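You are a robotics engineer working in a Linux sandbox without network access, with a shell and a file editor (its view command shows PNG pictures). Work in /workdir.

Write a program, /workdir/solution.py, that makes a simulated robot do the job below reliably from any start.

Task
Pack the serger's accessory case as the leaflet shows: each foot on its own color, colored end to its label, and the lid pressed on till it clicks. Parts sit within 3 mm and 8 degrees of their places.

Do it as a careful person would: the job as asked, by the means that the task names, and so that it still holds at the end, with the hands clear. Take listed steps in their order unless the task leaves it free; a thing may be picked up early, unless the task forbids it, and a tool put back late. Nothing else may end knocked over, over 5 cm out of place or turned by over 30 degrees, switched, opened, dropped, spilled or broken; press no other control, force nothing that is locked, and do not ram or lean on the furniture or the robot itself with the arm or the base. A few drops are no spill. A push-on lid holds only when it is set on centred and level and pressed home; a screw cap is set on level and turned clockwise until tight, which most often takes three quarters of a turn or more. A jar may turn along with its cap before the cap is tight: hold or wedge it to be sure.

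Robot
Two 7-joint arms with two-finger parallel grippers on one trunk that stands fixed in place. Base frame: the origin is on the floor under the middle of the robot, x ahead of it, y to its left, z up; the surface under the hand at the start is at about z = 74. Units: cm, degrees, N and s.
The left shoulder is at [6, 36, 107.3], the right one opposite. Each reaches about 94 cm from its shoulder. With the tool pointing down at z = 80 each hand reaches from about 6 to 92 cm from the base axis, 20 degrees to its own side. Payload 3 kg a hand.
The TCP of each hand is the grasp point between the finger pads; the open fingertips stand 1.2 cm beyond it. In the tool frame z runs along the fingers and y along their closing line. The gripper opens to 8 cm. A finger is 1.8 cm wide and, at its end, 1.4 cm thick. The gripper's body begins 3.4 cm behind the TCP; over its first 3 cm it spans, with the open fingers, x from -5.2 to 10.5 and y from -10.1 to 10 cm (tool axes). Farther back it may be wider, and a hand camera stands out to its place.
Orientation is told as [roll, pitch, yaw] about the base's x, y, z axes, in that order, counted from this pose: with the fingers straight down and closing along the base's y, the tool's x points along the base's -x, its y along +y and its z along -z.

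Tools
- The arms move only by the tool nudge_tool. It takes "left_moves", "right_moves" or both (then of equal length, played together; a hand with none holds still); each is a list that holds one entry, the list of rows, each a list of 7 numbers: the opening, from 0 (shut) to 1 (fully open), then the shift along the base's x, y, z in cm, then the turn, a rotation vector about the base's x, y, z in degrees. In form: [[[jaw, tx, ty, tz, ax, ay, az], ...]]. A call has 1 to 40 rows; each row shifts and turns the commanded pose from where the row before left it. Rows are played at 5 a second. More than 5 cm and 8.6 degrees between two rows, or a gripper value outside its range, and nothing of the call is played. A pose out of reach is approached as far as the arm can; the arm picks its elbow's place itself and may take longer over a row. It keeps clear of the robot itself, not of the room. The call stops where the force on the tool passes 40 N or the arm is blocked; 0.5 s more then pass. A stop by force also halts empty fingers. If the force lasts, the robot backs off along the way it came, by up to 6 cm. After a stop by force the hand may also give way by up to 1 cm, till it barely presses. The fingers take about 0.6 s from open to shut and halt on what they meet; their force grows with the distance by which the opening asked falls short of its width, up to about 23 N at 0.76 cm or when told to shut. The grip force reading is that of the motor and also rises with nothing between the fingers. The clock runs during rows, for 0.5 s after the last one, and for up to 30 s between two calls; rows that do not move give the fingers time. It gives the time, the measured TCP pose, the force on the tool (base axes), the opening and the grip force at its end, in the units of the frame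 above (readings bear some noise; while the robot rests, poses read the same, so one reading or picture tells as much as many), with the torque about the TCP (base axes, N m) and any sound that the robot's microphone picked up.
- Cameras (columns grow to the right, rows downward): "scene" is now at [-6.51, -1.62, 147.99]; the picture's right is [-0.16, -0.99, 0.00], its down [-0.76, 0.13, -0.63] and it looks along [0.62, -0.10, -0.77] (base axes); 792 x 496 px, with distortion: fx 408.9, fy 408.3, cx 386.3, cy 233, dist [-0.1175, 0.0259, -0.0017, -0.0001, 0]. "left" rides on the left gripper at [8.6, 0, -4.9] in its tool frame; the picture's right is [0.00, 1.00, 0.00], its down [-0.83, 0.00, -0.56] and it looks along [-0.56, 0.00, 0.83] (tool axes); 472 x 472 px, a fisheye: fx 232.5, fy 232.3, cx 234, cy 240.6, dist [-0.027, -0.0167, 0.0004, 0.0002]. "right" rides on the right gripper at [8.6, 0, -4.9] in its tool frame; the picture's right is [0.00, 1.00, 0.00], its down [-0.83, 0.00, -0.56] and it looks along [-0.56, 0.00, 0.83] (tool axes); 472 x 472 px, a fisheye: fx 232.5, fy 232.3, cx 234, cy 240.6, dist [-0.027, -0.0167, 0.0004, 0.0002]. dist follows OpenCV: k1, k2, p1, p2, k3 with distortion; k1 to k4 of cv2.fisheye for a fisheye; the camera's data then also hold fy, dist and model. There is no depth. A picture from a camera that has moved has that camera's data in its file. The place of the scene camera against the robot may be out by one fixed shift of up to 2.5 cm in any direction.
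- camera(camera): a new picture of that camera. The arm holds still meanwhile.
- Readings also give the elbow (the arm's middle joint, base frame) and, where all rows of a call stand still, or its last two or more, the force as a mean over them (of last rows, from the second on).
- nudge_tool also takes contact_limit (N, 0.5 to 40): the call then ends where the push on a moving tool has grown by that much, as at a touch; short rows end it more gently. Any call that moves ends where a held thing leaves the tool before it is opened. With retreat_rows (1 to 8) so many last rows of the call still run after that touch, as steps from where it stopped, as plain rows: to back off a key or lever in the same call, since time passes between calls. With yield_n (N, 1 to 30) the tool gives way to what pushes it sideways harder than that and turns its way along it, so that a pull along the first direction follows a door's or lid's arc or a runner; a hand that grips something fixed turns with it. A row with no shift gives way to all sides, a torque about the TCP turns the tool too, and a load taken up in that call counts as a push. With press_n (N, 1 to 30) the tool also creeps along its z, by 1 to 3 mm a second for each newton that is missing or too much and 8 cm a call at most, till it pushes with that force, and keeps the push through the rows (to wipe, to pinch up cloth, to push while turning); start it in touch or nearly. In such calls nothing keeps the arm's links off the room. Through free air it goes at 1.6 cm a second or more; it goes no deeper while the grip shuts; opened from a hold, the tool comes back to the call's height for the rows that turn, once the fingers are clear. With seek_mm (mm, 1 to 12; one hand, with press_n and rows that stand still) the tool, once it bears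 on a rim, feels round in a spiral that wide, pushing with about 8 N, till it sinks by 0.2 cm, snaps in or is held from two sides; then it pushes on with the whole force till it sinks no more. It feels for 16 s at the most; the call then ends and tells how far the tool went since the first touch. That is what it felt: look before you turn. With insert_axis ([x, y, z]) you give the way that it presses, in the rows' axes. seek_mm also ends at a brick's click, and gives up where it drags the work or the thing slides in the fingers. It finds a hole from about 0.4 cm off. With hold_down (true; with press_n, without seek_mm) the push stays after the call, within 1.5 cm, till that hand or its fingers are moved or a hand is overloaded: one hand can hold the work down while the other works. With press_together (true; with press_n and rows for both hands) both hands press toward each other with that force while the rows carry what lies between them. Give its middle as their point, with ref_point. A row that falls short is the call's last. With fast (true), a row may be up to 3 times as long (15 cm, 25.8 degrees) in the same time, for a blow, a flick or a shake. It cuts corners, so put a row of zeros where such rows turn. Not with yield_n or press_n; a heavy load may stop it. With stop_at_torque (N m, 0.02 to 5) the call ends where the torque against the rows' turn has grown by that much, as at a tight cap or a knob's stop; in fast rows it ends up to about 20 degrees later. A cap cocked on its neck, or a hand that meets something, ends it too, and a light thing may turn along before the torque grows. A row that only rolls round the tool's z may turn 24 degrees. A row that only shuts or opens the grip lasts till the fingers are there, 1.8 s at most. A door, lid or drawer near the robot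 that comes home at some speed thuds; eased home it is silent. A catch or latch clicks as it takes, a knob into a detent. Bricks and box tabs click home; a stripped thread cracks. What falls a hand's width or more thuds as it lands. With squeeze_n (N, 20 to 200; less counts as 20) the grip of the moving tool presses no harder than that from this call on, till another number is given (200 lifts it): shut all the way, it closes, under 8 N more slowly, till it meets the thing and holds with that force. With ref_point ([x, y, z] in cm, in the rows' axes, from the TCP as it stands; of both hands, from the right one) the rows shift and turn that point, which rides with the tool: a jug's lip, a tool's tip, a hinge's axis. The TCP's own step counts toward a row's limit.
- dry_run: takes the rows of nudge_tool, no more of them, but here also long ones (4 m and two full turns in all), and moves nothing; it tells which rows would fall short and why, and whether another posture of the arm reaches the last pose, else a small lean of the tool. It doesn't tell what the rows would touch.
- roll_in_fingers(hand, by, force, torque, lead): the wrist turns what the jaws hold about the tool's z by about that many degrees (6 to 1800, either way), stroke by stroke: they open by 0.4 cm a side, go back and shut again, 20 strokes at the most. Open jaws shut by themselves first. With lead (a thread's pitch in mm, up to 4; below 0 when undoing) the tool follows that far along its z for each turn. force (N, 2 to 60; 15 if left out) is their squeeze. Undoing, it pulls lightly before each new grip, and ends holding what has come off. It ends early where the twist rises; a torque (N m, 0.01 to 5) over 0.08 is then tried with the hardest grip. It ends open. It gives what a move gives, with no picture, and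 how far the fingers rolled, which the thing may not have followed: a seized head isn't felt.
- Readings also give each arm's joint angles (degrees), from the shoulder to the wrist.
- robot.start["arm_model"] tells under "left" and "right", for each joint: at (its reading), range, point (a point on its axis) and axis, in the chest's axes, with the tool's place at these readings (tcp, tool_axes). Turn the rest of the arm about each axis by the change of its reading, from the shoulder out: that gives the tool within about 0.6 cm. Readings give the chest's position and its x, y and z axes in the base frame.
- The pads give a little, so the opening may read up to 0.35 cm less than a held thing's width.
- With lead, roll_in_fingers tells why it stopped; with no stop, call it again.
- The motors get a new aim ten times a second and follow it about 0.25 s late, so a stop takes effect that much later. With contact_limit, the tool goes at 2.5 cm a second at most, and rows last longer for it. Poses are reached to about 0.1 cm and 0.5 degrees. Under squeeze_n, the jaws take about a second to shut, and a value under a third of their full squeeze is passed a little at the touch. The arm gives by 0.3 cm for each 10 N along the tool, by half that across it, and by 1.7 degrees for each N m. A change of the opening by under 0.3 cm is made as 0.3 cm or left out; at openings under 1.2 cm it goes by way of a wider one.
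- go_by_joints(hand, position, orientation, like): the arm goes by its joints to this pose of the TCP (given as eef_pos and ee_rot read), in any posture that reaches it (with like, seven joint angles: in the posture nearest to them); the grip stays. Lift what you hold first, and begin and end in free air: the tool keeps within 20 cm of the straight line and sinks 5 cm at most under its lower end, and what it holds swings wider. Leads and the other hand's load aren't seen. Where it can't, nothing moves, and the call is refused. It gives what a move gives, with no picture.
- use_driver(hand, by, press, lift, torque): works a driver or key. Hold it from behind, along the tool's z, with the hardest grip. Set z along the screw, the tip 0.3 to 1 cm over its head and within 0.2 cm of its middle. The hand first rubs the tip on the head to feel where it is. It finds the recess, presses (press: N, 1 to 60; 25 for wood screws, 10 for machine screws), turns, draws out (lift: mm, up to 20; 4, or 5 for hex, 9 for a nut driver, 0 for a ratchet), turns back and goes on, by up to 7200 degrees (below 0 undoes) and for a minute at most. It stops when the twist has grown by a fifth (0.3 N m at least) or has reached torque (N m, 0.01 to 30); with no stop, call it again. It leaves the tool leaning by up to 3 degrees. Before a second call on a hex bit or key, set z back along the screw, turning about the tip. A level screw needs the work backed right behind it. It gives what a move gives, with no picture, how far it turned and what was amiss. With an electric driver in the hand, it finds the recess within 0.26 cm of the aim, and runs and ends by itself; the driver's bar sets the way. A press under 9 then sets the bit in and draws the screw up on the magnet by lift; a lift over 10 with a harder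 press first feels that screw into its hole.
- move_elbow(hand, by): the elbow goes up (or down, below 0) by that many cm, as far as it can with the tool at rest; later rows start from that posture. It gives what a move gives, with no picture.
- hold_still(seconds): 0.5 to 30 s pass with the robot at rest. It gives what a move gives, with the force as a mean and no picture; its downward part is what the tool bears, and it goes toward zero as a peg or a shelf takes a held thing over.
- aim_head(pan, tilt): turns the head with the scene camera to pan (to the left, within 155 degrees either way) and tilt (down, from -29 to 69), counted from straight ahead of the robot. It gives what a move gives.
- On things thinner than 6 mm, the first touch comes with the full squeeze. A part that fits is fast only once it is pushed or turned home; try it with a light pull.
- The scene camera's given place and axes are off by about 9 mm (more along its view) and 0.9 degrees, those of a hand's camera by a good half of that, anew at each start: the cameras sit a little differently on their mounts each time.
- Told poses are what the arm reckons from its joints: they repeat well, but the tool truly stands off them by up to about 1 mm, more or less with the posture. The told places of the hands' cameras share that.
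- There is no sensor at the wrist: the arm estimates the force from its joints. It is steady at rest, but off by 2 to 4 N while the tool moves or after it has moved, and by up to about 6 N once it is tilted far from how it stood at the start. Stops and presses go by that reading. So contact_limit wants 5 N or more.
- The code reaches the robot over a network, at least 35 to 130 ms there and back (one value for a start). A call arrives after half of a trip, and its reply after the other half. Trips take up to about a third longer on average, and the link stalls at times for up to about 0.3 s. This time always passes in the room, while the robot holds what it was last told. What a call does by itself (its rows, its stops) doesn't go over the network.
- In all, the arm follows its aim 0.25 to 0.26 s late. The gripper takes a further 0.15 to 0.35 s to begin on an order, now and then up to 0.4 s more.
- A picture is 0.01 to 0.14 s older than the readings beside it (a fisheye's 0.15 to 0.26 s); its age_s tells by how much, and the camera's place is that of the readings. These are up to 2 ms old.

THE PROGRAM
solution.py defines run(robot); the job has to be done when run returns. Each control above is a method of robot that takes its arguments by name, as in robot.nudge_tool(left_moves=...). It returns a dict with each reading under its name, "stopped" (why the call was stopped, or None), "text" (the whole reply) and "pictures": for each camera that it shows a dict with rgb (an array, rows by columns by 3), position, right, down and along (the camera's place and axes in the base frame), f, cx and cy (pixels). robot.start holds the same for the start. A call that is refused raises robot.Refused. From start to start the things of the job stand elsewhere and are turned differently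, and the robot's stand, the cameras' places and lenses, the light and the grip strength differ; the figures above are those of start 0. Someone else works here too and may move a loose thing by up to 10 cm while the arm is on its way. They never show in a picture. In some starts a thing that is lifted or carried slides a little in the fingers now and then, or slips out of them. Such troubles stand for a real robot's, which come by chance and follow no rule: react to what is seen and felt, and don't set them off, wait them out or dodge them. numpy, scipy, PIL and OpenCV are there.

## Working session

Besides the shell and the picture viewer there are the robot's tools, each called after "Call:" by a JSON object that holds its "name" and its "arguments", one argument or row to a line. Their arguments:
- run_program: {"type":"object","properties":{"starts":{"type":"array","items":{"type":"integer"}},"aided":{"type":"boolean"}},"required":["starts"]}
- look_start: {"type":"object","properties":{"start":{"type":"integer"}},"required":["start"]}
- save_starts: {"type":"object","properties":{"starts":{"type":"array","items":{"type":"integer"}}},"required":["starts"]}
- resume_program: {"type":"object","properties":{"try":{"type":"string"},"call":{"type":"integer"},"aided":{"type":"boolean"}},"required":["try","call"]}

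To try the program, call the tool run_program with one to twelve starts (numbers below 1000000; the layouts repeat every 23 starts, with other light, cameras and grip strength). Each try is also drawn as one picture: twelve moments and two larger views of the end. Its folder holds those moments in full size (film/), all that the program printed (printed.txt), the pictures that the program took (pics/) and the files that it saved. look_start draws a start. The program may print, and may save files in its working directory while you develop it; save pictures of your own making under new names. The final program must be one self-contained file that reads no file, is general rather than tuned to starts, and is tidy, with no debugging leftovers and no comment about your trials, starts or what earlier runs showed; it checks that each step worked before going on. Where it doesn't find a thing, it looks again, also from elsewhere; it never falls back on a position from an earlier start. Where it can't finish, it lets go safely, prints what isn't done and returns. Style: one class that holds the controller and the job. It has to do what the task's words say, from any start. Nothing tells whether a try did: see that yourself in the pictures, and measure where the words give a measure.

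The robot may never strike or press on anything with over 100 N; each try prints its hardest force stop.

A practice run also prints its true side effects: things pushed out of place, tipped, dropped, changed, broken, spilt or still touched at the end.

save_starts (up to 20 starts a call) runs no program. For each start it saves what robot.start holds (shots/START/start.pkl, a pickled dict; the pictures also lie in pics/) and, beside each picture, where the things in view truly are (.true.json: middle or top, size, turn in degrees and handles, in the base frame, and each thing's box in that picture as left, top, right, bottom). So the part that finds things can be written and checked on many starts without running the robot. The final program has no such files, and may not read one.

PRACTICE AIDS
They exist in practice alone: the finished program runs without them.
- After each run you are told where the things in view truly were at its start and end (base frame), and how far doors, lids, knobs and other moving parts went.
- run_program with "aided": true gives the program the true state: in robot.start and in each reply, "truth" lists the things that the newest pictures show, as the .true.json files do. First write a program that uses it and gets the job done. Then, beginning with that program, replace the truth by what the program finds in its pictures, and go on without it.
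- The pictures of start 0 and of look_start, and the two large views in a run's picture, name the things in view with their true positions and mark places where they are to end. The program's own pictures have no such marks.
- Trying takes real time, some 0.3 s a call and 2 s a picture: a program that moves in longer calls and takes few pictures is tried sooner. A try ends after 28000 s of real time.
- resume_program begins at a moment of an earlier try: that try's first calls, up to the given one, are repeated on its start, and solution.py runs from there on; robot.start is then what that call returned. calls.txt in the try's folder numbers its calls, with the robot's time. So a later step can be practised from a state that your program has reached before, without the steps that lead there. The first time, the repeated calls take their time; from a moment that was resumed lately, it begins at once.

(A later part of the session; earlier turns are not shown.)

```bash
cd /workdir && cat src/a_geometry.py src/b_models.py
```

```text
"""Packs the serger's accessory case and presses its lid on.

Everything is found in the hand cameras' pictures. Lengths are in cm, angles in degrees, and a pose is a
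4 x 4 matrix in the base frame.
"""
from contextlib import suppress
from functools import lru_cache
from itertools import islice, product
from types import SimpleNamespace as Record

import cv2
import numpy as np
from numpy.linalg import inv, norm
from scipy.spatial import ConvexHull
from scipy.spatial.transform import Rotation

# ---------------------------------------------------------------------------------------------- geometry

X, Y, Z = np.eye(3)


def unit(vector):
    return vector / (norm(vector, axis=-1, keepdims=True) + 1e-12)


def altered(record, **changes):
    return Record(**{**vars(record), **changes})


def pose_of(place=(0, 0, 0), turn=(0, 0, 0)):
    """Poses from places and rotation vectors; either may be a stack."""
    place, turn = np.broadcast_arrays(np.asarray(place, float), np.asarray(turn, float))
    pose = np.zeros(place.shape[:-1] + (4, 4))
    pose[..., :3, :3] = Rotation.from_rotvec(turn.copy(), degrees=True).as_matrix()
    pose[..., :3, 3], pose[..., 3, 3] = place, 1
    return pose


def pose_from_axes(x, y, z, place):
    return np.vstack([np.column_stack([x, y, z, place]), [0, 0, 0, 1]])


def moved(pose, shift=(0, 0, 0), turn=(0, 0, 0)):
    """The pose, shifted and turned about its own origin, both in base axes."""
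    return pose_of(pose[..., :3, 3] + shift, turn) @ pose_of(-pose[..., :3, 3]) @ pose


def change(old, new):
    """The shift and the turn that take one pose to another."""
    turn = Rotation.from_matrix(new[..., :3, :3] @ np.swapaxes(old[..., :3, :3], -1, -2))
    return new[..., :3, 3] - old[..., :3, 3], turn.as_rotvec(degrees=True)


def carry(pose, points):
    return np.asarray(points) @ np.swapaxes(pose[..., :3, :3], -1, -2) + (
        pose[:3, 3] if pose.ndim == 2 else pose[:, None, :3, 3])


def heading(vector):
    return np.degrees(np.arctan2(vector[..., 1], vector[..., 0]))


def angle(a, b):
    return np.degrees(np.arccos(np.clip((unit(a) * unit(b)).sum(-1), -1, 1)))


def turn_between(a, b):
    """The shortest turn that takes one direction to another."""
    return unit(np.cross(a, b)) * angle(a, b)[..., None]


def combinations(*choices):
    return np.array(list(product(*choices)), float).T


def box(material, xs, ys, zs):
    """A solid: its material and two rings of corners. A single number is a half width."""
    xs, ys, zs = [(-span, span) if np.isscalar(span) else span for span in (xs, ys, zs)]
    ring = [(xs[0], ys[0]), (xs[1], ys[0]), (xs[1], ys[1]), (xs[0], ys[1])]
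    return material, np.array([[(x, y, z) for x, y in ring] for z in zs], float)


def slab(material, *ends):
    """A solid between two level rectangles, each given as (xs, ys, z)."""
    return material, np.array([box(material, xs, ys, (z, z))[1][0] for xs, ys, z in ends])


def cone(material, axis, centre, span, radii, sides=12):
    turns = np.arange(sides) * 2 * np.pi / sides
    ring = np.outer(np.cos(turns), np.roll(axis, 1)) + np.outer(np.sin(turns), np.roll(axis, 2))
    return material, np.array([centre + axis * end + ring * radius for end, radius in zip(span, radii)])


def shape(*solids, spacing=0.2):
    """A model made of convex solids, with points spread along their edges and over their faces."""
    planes, edges, tangents, skin = [], [], [], []
    for index, (_, rings) in enumerate(solids):
        hull = ConvexHull(rings.reshape(-1, 3))
        planes.append(np.unique(hull.equations.round(5) + 0.0, axis=0))
        for a, b in zip(np.vstack([*rings, rings[0]]), np.vstack([*np.roll(rings, 1, axis=1), rings[1]])):
            count = int(norm(b - a) / spacing + 0.7)
            edges += [a + (b - a) * (i + 0.5) / count for i in range(count)]
            tangents += [unit(b - a)] * count
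        for (a, b, c), plane in zip(hull.points[hull.simplices], hull.equations):
            area = norm(np.cross(b - a, c - a)) / 2
            count = int(area / (1.6 * spacing) ** 2) + 1
            shares = (np.outer(np.arange(count), (0.7549, 0.5698)) + 1 / 3) % 1
            shares = np.where(shares.sum(1, keepdims=True) > 1, 1 - shares, shares)
            skin += [(*point, *plane[:3] * area / count, index) for point in a + shares @ [b - a, c - a]]
    single = np.unique(np.round(np.array(edges) / 0.05 + 0.013), axis=0, return_index=True)[1]
    counts = [len(faces) for faces in planes]
    corners, skin = np.vstack([rings.reshape(-1, 3) for _, rings in solids]), np.array(skin)
    model = Record(solids=solids, planes=np.vstack(planes), first=np.cumsum([0] + counts[:-1]),
                   owner=np.repeat(range(len(solids)), counts), materials=np.array([m for m, _ in solids]),
                   edges=np.array(edges)[single], tangents=np.array(tangents)[single], corners=corners,
                   low=corners.min(0), high=corners.max(0), exposure={})
    outside = clearance(model, np.eye(4), skin[:, :3] + 0.005 * unit(skin[:, 3:6])) > 0
    skin = skin[outside]
    model.skin, model.facets, model.paint = skin[:, :3], skin[:, 3:6], model.materials[skin[:, 6].astype(int)]
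    return model


def middle_of(model, pose):
    return carry(pose, (model.low + model.high) / 2)


def cast(model, pose, eyes, rays):
    """For each ray from its eye: how far it goes to the model (inf if it misses), and the face it meets."""
    normals = model.planes[:, :3] @ pose[:3, :3].T
    slope = normals @ rays.T + 1e-12
    reach = -(normals @ np.atleast_2d(eyes - pose[:3, 3]).T + model.planes[:, 3:]) / slope
    entering = np.where(slope < 0, reach, -np.inf)
    enter = np.maximum.reduceat(entering, model.first)
    leave = np.minimum.reduceat(np.where(slope > 0, reach, np.inf), model.first)
    enter[(enter > leave) | (enter < 0)] = np.inf
    return enter.min(0), np.where(model.owner[:, None] == enter.argmin(0), entering, -np.inf).argmax(0)


def clearance(model, pose, points):
    """How far points lie outside the model, face by face (below 0 inside it)."""
    heights = carry(inv(pose), points) @ model.planes[:, :3].T + model.planes[:, 3]
    return np.maximum.reduceat(heights, model.first, axis=-1).min(-1)


def exposed(model, direction):
    """Which of the model's face points can be seen from a direction in its own axes."""
    if direction not in model.exposure:
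        way = unit(np.array(direction, float))
        model.exposure[direction] = cast(model, np.eye(4), model.skin + 200 * way, -way[None])[0] > 199.8
    return model.exposure[direction]


def ground_under(supports, points):
    """The height of the table, or of the highest support, under each point."""
    heights = np.full(points.shape[:-1], TABLE_TOP)
    for model, pose in supports:
        over = (abs(carry(inv(pose), points)[..., :2]) < model.high[:2]).all(-1)
        heights[over] = np.maximum(heights[over], pose[2, 3] + model.high[2])
    return heights


def is_low(pose):
    """Whether a thing lies on the table or the mat, rather than on the case or in the air."""
    return pose[2, 3] < TABLE_TOP + 1.5


def settled(model, poses, supports):
    """The poses, raised or lowered till the model touches what is under it."""
    points = carry(poses, model.edges[::3])
    gaps = (points[..., 2] - ground_under(supports, points)).min(-1)
    return moved(poses, np.multiply.outer(max(model.low[2], 0) - gaps, Z))

# ------------------------------------------------------------------------------------------------ models

TABLE_TOP = 74.0
MAT = shape(box('mat', 15, 38, (0, 0.9)), spacing=1.0)
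FOOT_COLOURS = ['red', 'blue', 'yellow', 'green', 'purple', 'orange']
FOOT_PLACES = dict(zip(FOOT_COLOURS, np.linspace(-9.5, 9.5, 6)))
RECESSES = [((-10.6, -5.9), (0.55, 3.15)), ((-5.9, -3.7), (1.16, 2.54)), ((-1.19, 4.81), (0.95, 2.75)),
            ((7.48, 9.58), (0.8, 2.9)), ((-10.6, -3.6), (4.65, 6.05)), ((-3.6, -0.8), (4.35, 6.35)),
            ((2.53, 8.13), (4.65, 6.05)), ((8.13, 9.53), (4.05, 6.65))]
CASE = shape(box('wood', 12.35, 7.77, (0, 1.2)), box('wood', 11.8, 7.2, (1.2, 1.99)),
             *[box('felt', xs, ys, (1.99, 2)) for xs, ys in RECESSES],
             *[box(colour, (x - 1, x + 1), (-5.27, -0.67), (1.99, 2)) for colour, x in FOOT_PLACES.items()],
             *[box('white', (x - 1.71, x + 1.71), (-6.78, -5.56), (1.99, 2)) for x in FOOT_PLACES.values()],
             spacing=0.4)


def foot(colour, top, trim):
    """A presser foot along x: a steel sole, the coloured block at -x and two walls that end in steel."""
    solids = [box('steel', 2.18, 0.87, (0.05, 0.22)), box(colour, (-2.09, -0.35), 0.87, (0.22, top))]
    for side in (-1, 1):
        solids += [box(colour, (-0.35, 0.85), (0.61 * side, 0.89 * side), (0.22, 1.04)),
                   box('steel', (0.85, 2.07), (0.57 * side, 0.83 * side), (0.22, 1.19))]
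    trims = {'wheel': [cone('steel', Z, X * -1.27, (top, top + 0.32), (0.48, 0.48))],
             'roller': [box('steel', (-1.45, -1.0), 0.65, (top, top + 0.16))],
             'wires': [box('steel', (-1.87, -0.47), ys, (top, top + 0.07)) for ys in ((-0.33, -0.23), (0.23, 0.33))]}
    model = shape(*solids, *trims[trim])
    model.paint = np.where(model.skin[:, 2] < 0.06, 'sole', model.paint)
    return model


def part(name, model, mark, seat, turn=0, **special):
    """A part with the material that marks it and its pose in the case. Its grips are places along it, best first; its
    rests are the rolls at which it can lie, each with the doubt about it; its spins are turns that leave it alike.
    Where a part on its side looks much the same, the jaws' reading tells the two apart. Pressed into its seat, it may
    stand proud by a little. It counts as seen above its least worth and, at its seat, above its least sharpness."""
    usual = Record(name=name, model=model, outline=model, mark=mark, seat=pose_of(seat, Z * turn), depth=0.5, proud=0.2,
                   hover=3.2, grips=(0, 0.3, -0.3), grip_height=0.75, tilt=12, spins=(0,), least_worth=1.2,
                   least_sharpness=0.42, rests=[(0, 0), (90, 0.3), (-90, 0.3), (180, 1)], upright_widths=(0, 8),
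                   pitches=(-20, -10, 0, 10, 20))
    return altered(usual, **special)


THIMBLE = shape(*[cone('brass', Z, 0, span, radii) for span, radii in [
    ((0, 0.3), (0.98, 0.86)), ((0.3, 1.77), (0.86, 0.75)), ((1.77, 2.08), (0.75, 0.53)), ((2.08, 2.2), (0.53, 0.15))]])
NEEDLE_CASE = shape(box('pink', 2.85, 0.76, (0.08, 1.45)))
OIL = shape(box('cream', (-3.28, 1.08), 1.15, (0.08, 1.65)), box('print', (-2.57, 0.44), 0.8, (1.65, 1.7)),
            cone('red', X, Z * 0.85, (1.08, 1.98), (0.56, 0.56)), cone('red', X, Z * 0.85, (1.98, 3.35), (0.33, 0.17)))
INSERTER = shape(box('gloss', (-3.4, 2.22), 0.6, (0, 1.22)), box('gloss', (2.22, 3.38), 1.17, (0, 1.38)),
                 *[box('dot', (2.66, 2.94), ys, (1.38, 1.4)) for ys in ((-0.54, -0.26), (0.26, 0.54))])
BRUSH = shape(box('white', (-4.8, 2.25), 0.59, (0, 1.21)), box('steel', (2.25, 3.14), 0.72, (0, 1.25)),
              box('black', (3.14, 4.76), 0.84, (0.03, 1.16)))

# In the leaflet's order.
PARTS = [part(name + ' foot', foot(colour, top, trim), colour, (FOOT_PLACES[colour], -2.97, 1.5), 90)
         for name, colour, top, trim in [('piping', 'yellow', 1.34, 'wires'), ('elastic', 'blue', 1.22, 'roller'),
                                         ('blind hem', 'red', 1.18, 'wheel'), ('cording', 'orange', 1.47, 'wires'),
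                                         ('ruffle', 'purple', 1.38, 'roller'), ('beading', 'green', 1.3, 'wheel')]] + [
    part('thimble', THIMBLE, 'brass', (8.53, 1.85, 1.5), 90, grips=(0,), spins=range(0, 360, 30),
         rests=[(0, 0), (96, -0.25)], upright_widths=(0, 1.71)),
    part('needle case', NEEDLE_CASE, 'pink', (1.81, 1.85, 1.5), grips=(0, 0.4, -0.4, 1.7, -1.7), spins=(0, 180),
         least_sharpness=0.52, rests=[(0, 0), (90, 9)], upright_widths=(1.47, 8)),
    part('oil bottle', OIL, 'cream', (-7.15, 1.85, 1.5), grips=(-0.45, -1.2, -2.2), least_sharpness=0.5),
    part('needle inserter', INSERTER, 'gloss', (6.03, 5.35, 1.5), grips=(0.3, -0.3, 0.8, -1.2, -2.3), least_worth=2.5,
         rests=[(0, 0), (90, 0.3), (-90, 0.3), (180, 0.3)]),
    part('looper brush', BRUSH, 'white', (-5.7, 5.35, 1.5), grips=(0.9, 0.3, -1, -2.4, -3.5, 3.6), proud=0.12,
         least_worth=2.5, rests=[(0, 0), (90, 0.3)])]
KNOB = box('knob', 2.72, 0.75, (3.6, 5.57))
LID = part('lid', shape(box('clear', 12.15, 7.55, (0, 3.6)), KNOB, spacing=0.5), 'knob', (0, 0, 1.2),
           outline=shape(KNOB), depth=0.8, proud=0.32, hover=4.2, grips=(0,), grip_height=4.3, tilt=2, spins=(0, 180),
           least_worth=18, rests=[(0, 0)], pitches=(-20, -10, 0, 10, 20, 45))
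THINGS = {thing.name: thing for thing in [*PARTS, LID]}

# The gripper in the tool frame.
FINGERTIP = 1.22
FINGER = shape(box('black', 0.9, (0, 1.4), (-0.5, FINGERTIP)),
               slab('steel', (1.1, (2.0, 3.3), -2.2), (0.9, (0.3, 1.4), -0.5)),
               box('steel', 1.1, (1.6, 3.3), (-3.4, -2.2)), spacing=0.4)
HAND = shape(box('hand', 2.4, 10.1, (-10.5, -3.4)), box('hand', (-5.2, -2.4), 2, (-7.8, -3.8)),
             box('hand', (7.5, 11), 1.5, (-7.8, -4.3)), box('hand', (2.4, 7.5), 1.5, (-9, -7)),
             cone('hand', Z, 0, (-26, -10.5), (4.5, 4.5)), cone('hand', Z, 0, (-16, -12), (10, 10)), spacing=1.3)

CASE_BLOCK = shape(box('wood', 12.35, 7.77, (0, 2)), spacing=1.0)
LEAFLET = shape(slab('white', ((0, 19.3), 21, 0), ((9.5, 9.8), 21, 26.5)), spacing=1.0)
LEAFLET_FOOT = shape(slab('white', ((0, 0.1), 21, 0), ((1.1, 1.2), 21, 3)), box('bare', (-2.5, 0), 24, (-0.01, 0)),
                     box('bare', (0, 5), (-25, -22), (-0.01, 0)), box('bare', (0, 5), (22, 25), (-0.01, 0)),
                     spacing=0.6)
# Round the mat: the corners of the work area, which begins at the table's edge, what lies beyond it on either side,
# and every place where the leaflet might stand.
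WORK_AREA = np.array([(-41.5, -46), (30, 60)])
SURROUNDS = shape(box('bare', 60, (62, 70), (0, 80)), box('bare', 60, (-70, -44), (0, 8)), spacing=10)
LEAFLET_ROW = shape(slab('white', ((17, 37), 45, 0), ((26.5, 27.5), 45, 26.5)), spacing=10)


@lru_cache(maxsize=2)
def case_with(names):
    """The case with these parts in their seats."""
    parts = [(material, carry(THINGS[name].seat, rings))
             for name in names for material, rings in THINGS[name].model.solids]
    return shape(*CASE.solids, *parts, spacing=0.4)


def fingers(tool, opening):
    return [(FINGER, tool @ pose_of(turn=Z * turn) @ pose_of(Y * opening / 2)) for turn in (0, 180)]
```

```bash
cd /workdir && cat src/c_vision.py
```

```text
# ------------------------------------------------------------------------------------------------ vision

MOUNT = pose_from_axes(Y, unit(np.array([-0.827, 0, -0.562])), unit(np.array([-0.562, 0, 0.827])), (8.6, 0, -4.88))

# Colours as log(red / green), log(blue / green) and log(brightness): their means, spreads and correlations.
SHADES = {'table': ((0.14, -0.22, 4.7), (0.025, 0.035, 0.35), (-0.6, -0.4, 0.3)),
          'mat': ((-0.30, -0.04, 4.1), (0.04, 0.025, 0.35), (0.4, -0.2, 0.2)),
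          'wood': ((0.21, -0.35, 4.7), (0.04, 0.08, 0.41), (-0.7, -0.1, 0.4)),
          'veiled mat': ((-0.19, 0.01, 4.4), (0.035, 0.025, 0.3), (0.4, -0.2, -0.1)),
          'veiled wood': ((0.05, -0.08, 4.6), (0.04, 0.045, 0.3), (-0.7, 0, 0)),
          'felt': ((0.09, -0.04, 4.1), (0.04, 0.065, 0.3), (-0.8, 0.2, -0.3)),
          'white': ((0.0, 0.01, 4.9), (0.022, 0.028, 0.35), (-0.6, -0.3, 0.4)),
          'steel': ((0.0, 0.03, 4.6), (0.045, 0.053, 0.5), (-0.5, -0.4, 0.6)),
          'black': ((-0.01, -0.01, 3.3), (0.1, 0.09, 0.52), (-0.2, 0.1, 0.5)),
          'sheen': ((-0.01, 0.05, 4.1), (0.04, 0.04, 0.3), (-0.5, -0.4, 0.6)),
          'cream': ((0.07, -0.39, 4.4), (0.05, 0.087, 0.47), (-0.4, -0.1, 0.6)),
          'brass': ((0.27, -1.08, 4.4), (0.11, 0.27, 0.43), (-0.5, 0.2, 0.4)),
          'pink': ((0.49, 0.24, 4.8), (0.057, 0.032, 0.47), (0.3, -0.3, 0.3)),
          'red': ((1.08, -0.09, 4.4), (0.27, 0.14, 0.45), (-0.2, -0.3, 0.4)),
          'orange': ((0.66, -0.78, 4.5), (0.12, 0.33, 0.46), (-0.8, -0.4, 0.4)),
          'yellow': ((0.27, -1.16, 4.6), (0.062, 0.44, 0.42), (-0.8, -0.6, 0.3)),
          'green': ((-0.70, -0.65, 3.9), (0.24, 0.17, 0.5), (0.6, 0.3, 0.5)),
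          'blue': ((-0.31, 0.59, 4.3), (0.16, 0.13, 0.5), (-0.85, -0.2, 0.2)),
          'purple': ((0.36, 0.69, 4.2), (0.11, 0.17, 0.52), (0.8, -0.4, -0.2))}
# Materials that can show in more shades than their own.
LOOKS = {'knob': ('wood', 'table'), 'clear': ('veiled mat', 'veiled wood'), 'print': ('white', 'felt', 'black'),
         'gloss': ('black', 'sheen'), 'sole': ('steel', 'white')}
ON_GROUND = (0.5, 0.5, 0.02, 0.1, 0.1, 4)
USUAL_TINT = np.array([0.07, -0.12])


def likelihood(colours, shade):
    mean, spread, (a, b, c) = SHADES[shade]
    whitening = np.float32(inv(np.linalg.cholesky(np.outer(spread, spread) * [[1, a, b], [a, 1, c], [b, c, 1]])))
    distances = cv2.transform(cv2.transform(colours - np.float32(mean), whitening) ** 2, np.ones((1, 3)))
    return (1 + distances / 6) ** -4.5 * np.linalg.det(whitening)


def commonness(shade):
    return 1 if shade in ('table', 'mat', 'wood') else 0.08


def view_of(picture, mount, tint):
    """A hand camera's picture, with the tool's pose at that moment and the calibrated camera pose."""
    axes = Rotation.from_matrix(np.column_stack([picture['right'], picture['down'], picture['along']])).as_matrix()
    tool = pose_from_axes(*axes.T, picture['position']) @ inv(MOUNT)
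    rgb = np.asarray(picture['rgb'], np.float32)
    logs = np.log(cv2.GaussianBlur(rgb, (0, 0), 0.8) / np.exp(np.float32([tint[0], 0, tint[1]])) + 1.5)
    centre = np.array([picture['cx'], picture['cy']])
    rows, columns = np.indices(rgb.shape[:2])
    colour = np.dstack([logs[..., ::2] - logs[..., 1:2], logs.max(-1)])
    return Record(light=cv2.GaussianBlur((rgb / 255) ** 2.2, (0, 0), 0.6), colour=colour,
                  all_shades=1 + sum(likelihood(colour, shade) * commonness(shade) for shade in SHADES),
                  usable=((np.hypot(columns - centre[0], rows - centre[1]) < 222) & (rows < 375)).astype(np.uint8),
                  tool=tool, camera=tool @ mount, focus=np.array([picture['f'], picture['fy']]), centre=centre,
                  lens=np.r_[np.asarray(picture['dist'])[::-1], 1])


def project(view, points, camera=None):
    local = carry(inv(view.camera if camera is None else camera), points)
    off_axis = np.hypot(local[..., 0], local[..., 1]) + 1e-9
    bend = np.minimum(np.arctan2(off_axis, local[..., 2]), 1.4)
    return local[..., :2] * (bend * np.polyval(view.lens, bend * bend) / off_axis)[..., None] * view.focus + view.centre


def rays_of(view, pixels):
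    flat = (pixels - view.centre) / view.focus
    bend = radius = norm(flat, axis=-1, keepdims=True) + 1e-9
    for _ in range(5):
        bend = radius / np.polyval(view.lens, bend * bend)
    return np.concatenate([flat * np.sin(bend) / radius, np.cos(bend)], -1) @ view.camera[:3, :3].T


def sample(image, pixels):
    """The image's values at an array of pixel places."""
    rows = np.asarray(pixels, np.float32).reshape(-1, pixels.shape[-2], 2)
    values = cv2.remap(image, rows, None, cv2.INTER_LINEAR)
    return values.reshape(pixels.shape[:-1] + image.shape[2:])


def silhouette(view, bodies):
    """The pixels that show convex bodies, each given by its corners, with a rim round them."""
    covered = np.zeros_like(view.usable)
    for corners in bodies:
        points = (corners[:, None] + corners).reshape(-1, 3) / 2
        points = points[carry(inv(view.camera), points)[:, 2] > 0]
        if len(points):
            cv2.fillConvexPoly(covered, cv2.convexHull(project(view, points).round().astype(np.int32)), 1)
    return cv2.dilate(covered, np.ones((7, 7), np.uint8))


def screened(view, things):
    """The view without the pixels that show these models at these poses."""
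    bodies = [carry(pose, rings.reshape(-1, 3)) for model, pose in things for _, rings in model.solids]
    return altered(view, usable=view.usable & ~silhouette(view, bodies))


def without_floor(view, mat):
    """The view without what lies beyond the table's near edge."""
    rays = rays_of(view, np.dstack(np.indices(view.usable.shape)[::-1]))
    inward = np.cross(carry(mat, X * WORK_AREA[0, 0]) - view.camera[:3, 3], mat[:3, 1])
    return altered(view, usable=view.usable & (rays @ inward > 0))


def against_case(view, case):
    """The view, told where the case's own colours are, so that they do not pass for parts."""
    all_shades = view.all_shades.copy()
    for name in set(CASE.materials) - {'wood'}:
        where = silhouette(view, [carry(case, rings[1]) for material, rings in CASE.solids if material == name]) > 0
        if where.any():
            all_shades[where] += likelihood(view.colour[where][None], name)[0]
    return altered(view, all_shades=all_shades)


def evidence(view, material):
    """Per pixel, from -1 to 1: whether it shows this material rather than another. Blur eats into the rims of things,
    so these are widened. Steel mirrors what is round it and the lid is faint, so they count less; bright dots are
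    small but telling, and count more."""
    if material == 'dot':
        contrast = cv2.morphologyEx(view.colour[..., 2], cv2.MORPH_TOPHAT, np.ones((9, 9)))
        verdict = np.clip(cv2.dilate(contrast, np.ones((4, 4))) / 0.25 - 2, -1, 1)
    else:
        looks = {shade: likelihood(view.colour, shade) for shade in LOOKS.get(material, [material])}
        own, other = sum(looks.values()), view.all_shades - sum(looks[shade] * commonness(shade) for shade in looks)
        verdict = (own - other) / (own + other)
    verdict = cv2.dilate(verdict, cv2.getStructuringElement(cv2.MORPH_CROSS, (3, 3)))
    gain, bias = {'steel': (0.4, 0.1), 'sole': (0.7, 0), 'clear': (0.05, 0), 'dot': (5, 0)}.get(material, (1, 0))
    return (gain * verdict + bias) * view.usable


def support(model, poses, view, maps):
    """For a stack of poses: the area (square cm) by which the picture speaks for each, and the area in sight."""
    eyes = carry(inv(poses), view.camera[None, :3, 3])
    sight = (eyes - model.skin).astype(np.float32)
    distances = norm(sight, axis=-1)
    areas = np.maximum((sight * model.facets).sum(-1), 0) * (distances.mean() / distances) ** 2 / distances
    ways, which = np.unique(np.round(unit(eyes[:, 0]) * 3), axis=0, return_inverse=True)
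    areas *= np.array([exposed(model, tuple(way)) for way in ways])[which.ravel()]
    pixels = project(view, carry(poses, model.skin))
    total = sum((sample(maps[name], pixels[:, model.paint == name]) * areas[:, model.paint == name]).sum(1)
                for name in maps)
    return total, (sample(view.usable, pixels) * areas).sum(1)


def evidence_maps(model, view):
    return {name: evidence(view, name) for name in set(model.paint)}


def climb(worth, spread, rounds=7, count=160):
    """The step of the highest worth, by drawing ever closer around the best draws."""
    random, step, spread = np.random.default_rng(0), np.zeros(len(spread)), np.array(spread, float)
    for _ in range(rounds):
        draws = np.vstack([step, step + random.normal(size=(count, len(step))) * spread])
        best = draws[np.argsort(-worth(draws))[:count // 8]]
        step, spread = best.mean(0), 0.7 * best.std(0) + 0.3 * spread
    return step


def patches(view, material, height):
    """Middles of the patches of a material, taken to lie at this height, with their areas; largest first."""
    mask = cv2.morphologyEx((evidence(view, material) > 0.2).astype(np.uint8), cv2.MORPH_OPEN, np.ones((4, 4)))
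    _, _, stats, middles = cv2.connectedComponentsWithStats(mask)
    rays, eye = rays_of(view, middles[1:]), view.camera[:3, 3]
    depths = (height - eye[2]) / np.minimum(rays[:, 2], -1e-3)
    areas = stats[1:, 4] * (depths / view.focus[0]) ** 2
    return [(eye + rays[i] * depths[i], areas[i]) for i in np.argsort(-areas) if rays[i, 2] < -0.4]


def search(thing, place, views, supports):
    """The pose that best explains a patch of the thing's mark near a place, and what speaks for that pose."""
    model, maps = thing.model, [evidence_maps(thing.model, view) for view in views]

    def worth(poses):
        return np.mean([support(model, poses, view, known)[0] for view, known in zip(views, maps)], 0)

    def varied(start, steps):
        poses = moved(start, np.c_[steps[:, :2], 0 * steps[:, 0]], steps[:, 2:])
        return settled(model, moved(poses, start[:3, :3] @ mark - poses[:, :3, :3] @ mark), supports)

    mark, slack, results = model.skin[model.paint == thing.mark].mean(0), 0.3 + 0.08 * model.high[0], []
    for roll, doubt in thing.rests:
        starts = pose_of(turn=np.outer(np.arange(0, 360, 15), Z)) @ pose_of(turn=X * roll)
        starts = settled(model, moved(starts, place - starts[:, :3, :3] @ mark), supports)
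        sight = place - views[0].camera[:3, 3]
        higher = carry(starts, mark[None])[:, 0, 2] - place[2]
        starts = settled(model, moved(starts, np.outer(higher, sight / sight[2])), supports)
        first = worth(starts)
        rival = np.argmax(np.where(starts[:, :3, 0] @ starts[first.argmax(), :3, 0] < 0.5, first, -np.inf))
        for start in starts[[first.argmax(), rival]]:
            def tilt_worth(steps):
                return worth(varied(start, steps)) - 0.015 * norm(steps[:, 2:4], axis=1)
            step = climb(tilt_worth, (slack, slack, thing.tilt, thing.tilt, 12))[None]
            results.append((tilt_worth(step)[0] - doubt, varied(start, step)[0]))
    return max(results, key=lambda result: result[0])


def find_mat(views, near):
    maps = [evidence_maps(MAT, view) for view in views]

    def placed(steps):
        return pose_of(np.r_[near[:2], TABLE_TOP] + steps * (1, 1, 0), steps * Z)

    step = climb(lambda steps: sum(support(MAT, placed(steps), view, known)[0] for view, known in zip(views, maps)),
                 (8, 8, 5), rounds=9, count=64)
    return fit(MAT, placed(step), views, ON_GROUND, reaches=(8, 5, 3, 2))


def find_leaflet(views, mat):
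    """The leaflet's pose, from the white foot of its front page with bare table round it; None if there is none."""
    maps = [{'white': white, 'bare': -white} for white in (evidence(view, 'white') for view in views)]

    def placed(steps):
        return mat @ pose_of(X * (MAT.high[0] + 5) + steps * (1, 1, 0), steps * Z)

    def counted(steps):
        return sum(np.array(support(LEAFLET_FOOT, placed(steps), view, known)) for view, known in zip(views, maps))

    step = climb(lambda steps: counted(steps)[0], (3, 12, 4), rounds=10)
    total, area = counted(step[None])[:, 0]
    return fit(LEAFLET, placed(step), views, ON_GROUND, reaches=(5, 3, 2)) if total > 0.5 * area else None


def find_edges(model, pose, view, reach):
    """Model points on visible edges, each with the edge's normal in the picture and where it was found."""
    eye, points = view.camera[:3, 3], carry(pose, model.edges)
    pixels = project(view, points)
    normals = unit(project(view, carry(pose, model.edges + 0.01 * model.tangents)) - pixels)[:, ::-1] * (1, -1)
    (depth_a, face_a), (depth_b, face_b) = [cast(model, pose, eye, rays_of(view, pixels + side * normals))
                                            for side in (-0.6, 0.6)]
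    depth_a, depth_b = np.minimum(depth_a, 1e3), np.minimum(depth_b, 1e3)
    outline = abs(depth_a - depth_b) > 0.6
    seam = model.materials[model.owner[face_a]] != model.materials[model.owner[face_b]]
    crease = (model.planes[face_a, :3] * model.planes[face_b, :3]).sum(1) < 0.7
    on_surface = abs(np.minimum(depth_a, depth_b) - norm(points - eye, axis=1)) < 0.25
    keep = np.flatnonzero(on_surface & (outline | seam | crease) & (sample(view.usable, pixels) > 0))
    steps = np.arange(-reach - 1.5, reach + 1.6, 0.5)
    lines = pixels[keep, None] + normals[keep, None] * steps[:, None]
    if not len(keep):
        return Record(points=points[:0], normals=normals[:0], found=pixels[:0], weights=np.zeros(0))
    profile = sample(view.light, lines)
    slope = norm(profile[:, 2:] - profile[:, :-2], axis=-1)
    before, middle, after = slope[:, :-2], slope[:, 1:-1], slope[:, 2:]
    peaks = np.where((middle >= before) & (middle > after), middle, 0)
    best = (peaks * np.exp(-(steps[2:-2] / reach) ** 2)).argmax(1)
    before, peak, after = [values[np.arange(len(keep)), best] for values in (before, peaks, after)]
    offset = steps[2:-2][best] + 0.25 * np.clip((after - before) / (2 * peak - before - after + 1e-9), -1, 1)
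    contrast = np.minimum(2 * peak / (profile.mean((1, 2)) + 0.01), 1)
    return Record(points=model.edges[keep], normals=normals[keep], found=pixels[keep] + normals[keep] * offset[:, None],
                  weights=contrast * np.where((outline | seam)[keep], 1, 0.6))


def edge_gaps(edges, pose, view, camera=None):
    return ((project(view, carry(pose, edges.points), camera) - edges.found) * edges.normals).sum(1)


def descend(gaps_of, weights, step, spread, reach):
    """Gauss-Newton steps on edge gaps, heedless of mistaken edges and held near zero by the spread."""
    for _ in range(3):
        gaps = gaps_of(step)
        slopes = np.array([gaps_of(step + nudge) - gaps for nudge in np.eye(len(step)) * 1e-3]) / 1e-3
        weighted = slopes * weights ** 2 / (1 + (gaps * 4 / reach) ** 2)
        curvature = weighted @ slopes.T + np.diag(spread ** -2.0)
        step = step - np.linalg.solve(curvature, weighted @ gaps + step / spread ** 2)
    return step


def fit(model, anchor, views, spread, reaches=(5, 4, 3, 2, 2)):
    """Fits a pose to edges. It is held near the anchor by a spread for each of the anchor's own six axes."""
    pose = anchor

    def gaps_of(step):
        trial = anchor @ pose_of(step[:3], step[3:])
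        return np.concatenate([edge_gaps(edges, trial, view) for edges, view in zip(found, views)])

    for reach in reaches:
        found = [find_edges(model, pose, view, reach) for view in views]
        step = descend(gaps_of, np.concatenate([edges.weights for edges in found]),
                       np.r_[change(np.eye(4), inv(anchor) @ pose)], np.array(spread, float), reach)
        pose = anchor @ pose_of(step[:3], step[3:])
    return pose


def calibrate(views, mount, case, reaches=(9, 6, 6, 4, 3, 2, 2)):
    """Fits the camera's place on the hand and the case's place on the mat to several views of the case: roughly to
    its colours, then to its edges."""
    def varied(step):
        on_mat = step[..., 6:]
        return mount @ pose_of(step[..., :3], step[..., 3:6]), moved(case, on_mat * (1, 1, 0), on_mat * Z)

    def worth(steps):
        mounts, cases = varied(steps)
        return sum(support(CASE, view.camera @ inv(view.tool @ mounts) @ cases, view, known)[0]
                   for view, known in zip(views, maps))

    def gaps_of(step):
        new_mount, new_case = varied(step)
        return np.concatenate([edge_gaps(edges, new_case, view, view.tool @ new_mount)
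                               for edges, view in zip(found, views)])

    maps = [evidence_maps(CASE, view) for view in views]
    mount, case = varied(climb(worth, (0.7, 0.7, 0.7, 0.3, 0.3, 0.3, 0.7, 0.7, 1), rounds=6, count=96))
    for reach in reaches:
        found = [find_edges(CASE, case, altered(view, camera=view.tool @ mount), reach) for view in views]
        weights = np.concatenate([edges.weights for edges in found])
        mount, case = varied(descend(gaps_of, weights, np.zeros(9), np.ones(9), reach))
    return mount, case


def sharpness(model, pose, view):
    """From 0 to 1: the share of the model's visible edges that the picture shows just where they should be."""
    edges = find_edges(model, pose, view, 3)
    matches = np.exp(-(edge_gaps(edges, pose, view) / 0.9) ** 2)
    return np.minimum(2.5 * edges.weights, 1) @ matches / (len(matches) + 3)


def rough_tint(view):
    """The colour cast that is left in a view: the shift of hue at which most of it looks like table and mat."""
    colours, shifts = view.colour[view.usable > 0][None, ::50], np.arange(-0.75, 0.76, 0.025)
    casts = np.float32(combinations(shifts, shifts, [0]).T)
    table, mat = [np.log1p(likelihood(colours - casts[:, None], shade) / 20).sum(1) for shade in ('table', 'mat')]
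    return casts[np.argmax(table * mat), :2]


def tint_of(views, case):
    """The colour cast that is left in these views of the case's wood."""
    points, hues = carry(case, CASE.skin[(CASE.paint == 'wood') & (CASE.skin[:, 2] > 1.9)]), []
    for view in views:
        pixels = project(view, points)
        hues.append(sample(view.colour, pixels)[sample(view.usable, pixels) > 0, :2])
    return np.median(np.vstack(hues), 0) - (0.22, -0.33)


def find_case(model, views):
    """The case's rough pose, from the colours of its pockets and borne out by its edges, or None."""
    results = [(*search(Record(model=model, mark=colour, rests=[(0, 0)], tilt=0), place, [view],
                        [(MAT, pose_of((*place[:2], TABLE_TOP)))]), view)
               for view in views for colour in ('purple', 'blue', 'red')
               for place, area in patches(view, colour, TABLE_TOP + 2.9)[:3]
               if 1 < area < 20 and 30 < place[0] < 100 and abs(place[1]) < 40]
    for _, pose, view in sorted(results, key=lambda result: -result[0])[:3]:
        if sharpness(model, fit(model, pose, [view], (1, 1, 1, 2, 2, 3), reaches=(9, 6, 4, 3, 2)), view) > 0.42:
            return pose
    return None


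def nearest_views(views, place, count):
    """The views that show a place best."""
    def flaw(view):
        pixel = project(view, place[None])
        hidden = sample(view.usable, pixel)[0] == 0
        return norm(view.camera[:3, 3] - place) + norm(pixel - view.centre) / 20 + 100 * hidden
    return sorted(views, key=flaw)[:count]


def lies_level(model, pose, supports, margin):
    """Whether the middle of the model is borne by the highest ground under it and within a margin round it."""
    inner = (carry(pose, model.corners) + middle_of(model, pose)) / 2
    outer = carry(pose, model.corners + margin * np.sign(2 * model.corners - model.low - model.high))
    return ground_under(supports, inner).min() == ground_under(supports, outer).max()


def locate(thing, place, views, supports):
    """The thing's pose near a place and how much speaks for it. If it lies level, the first view's edges refine it.
    A thing that looks clearly tilted is taken to lean on any step beside it."""
    worth, pose = search(thing, place, views, supports)
    upward = abs(pose[2, :3]).argmax()
    middle = middle_of(thing.model, pose)
    turn = turn_between(pose[:3, upward] * np.sign(pose[2, upward]), Z)
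    flat = settled(thing.model, (pose_of(middle, turn) @ pose_of(-middle) @ pose)[None], supports)[0]
    if lies_level(thing.model, flat, supports, margin=0.5 * (norm(turn) > 15)):
        vertical = np.arange(3) == upward
        pose = fit(thing.outline, flat, views[:1], np.r_[np.where(vertical, 0.02, 0.4), np.where(vertical, 5, 0.1)])
    return Record(pose=pose, worth=worth)


def fit_at_seat(thing, seat, views):
    """Fits a part to the edges at its seat, starting from each way in which it may lie in it or be caught on its rim.
    Tells the best pose, whether the pictures show the part distinctly there, and whether it is the seated one."""
    model, above_rim = thing.model, thing.model.edges[:, 2] > thing.depth + 0.05
    crown, tip = altered(model, edges=model.edges[above_rim], tangents=model.tangents[above_rim]), 14 / model.high[0]
    ways = [((0.35, 0, 0.25), -tip * Y), ((0.45, 0, 0.5), 0 * Y),
            ((0, 0.3, 0.3), 20 * X), ((0, 0.55, 0.25), 16 * X), ((0, 0.45, 0.5), 42 * X)]
    starts = [pose_of(np.multiply(shift, (side, side, 1)), side * turn) for shift, turn in ways for side in (1, -1)]
    poses = [fit(crown, seat @ start, views, (0.2, 0.2, 0.15, 5, 3, 3), reaches=(4, 3, 2, 2))
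             for start in [np.eye(4), *starts]]
    scores = np.array([np.mean([sharpness(crown, pose, view) for view in views]) for pose in poses])
    home = norm(carry(np.array(poses), crown.edges) - carry(seat, crown.edges), axis=-1).max(1) < 0.43
    best = np.argmax(scores + 0.01 * home)
    distinct = scores[best] > thing.least_sharpness
    return Record(pose=poses[best], distinct=distinct, seated=distinct and home[best])


def in_work_area(points, mat, margin=0.0):
    local = carry(inv(mat), points)[..., :2]
    return ((local > WORK_AREA[0] + margin) & (local < WORK_AREA[1] - margin)).all(-1)


def spot(thing, views, mat, supports):
    """The likeliest sighting of a thing anywhere in these views, or None."""
    places, marked = [], thing.model.paint == thing.mark
    height = TABLE_TOP + 0.5 + max(thing.model.skin[marked, 2].mean(), 0.7)
    size = np.maximum(np.c_[thing.model.facets, -thing.model.facets][marked], 0).sum(0).max()
    seen = [(place, area) for view in views for place, area in patches(view, thing.mark, height)
            if 0.1 < area / size < 4 and in_work_area(place, mat)]

    def promise(patch):
        """The best patches are of the right size, and other views have such a patch there too."""
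        return sum(np.exp(-np.log(area / size) ** 2 - (norm(place - patch[0]) / 1.5) ** 2) for place, area in seen)

    for place, _ in sorted(seen, key=promise, reverse=True):
        if all(norm(place - other) > 3 for other in places):
            places.append(place)
    return max((locate(thing, place, nearest_views(views, place, 2), supports) for place in places[:6]),
               key=lambda sighting: sighting.worth, default=None)
```

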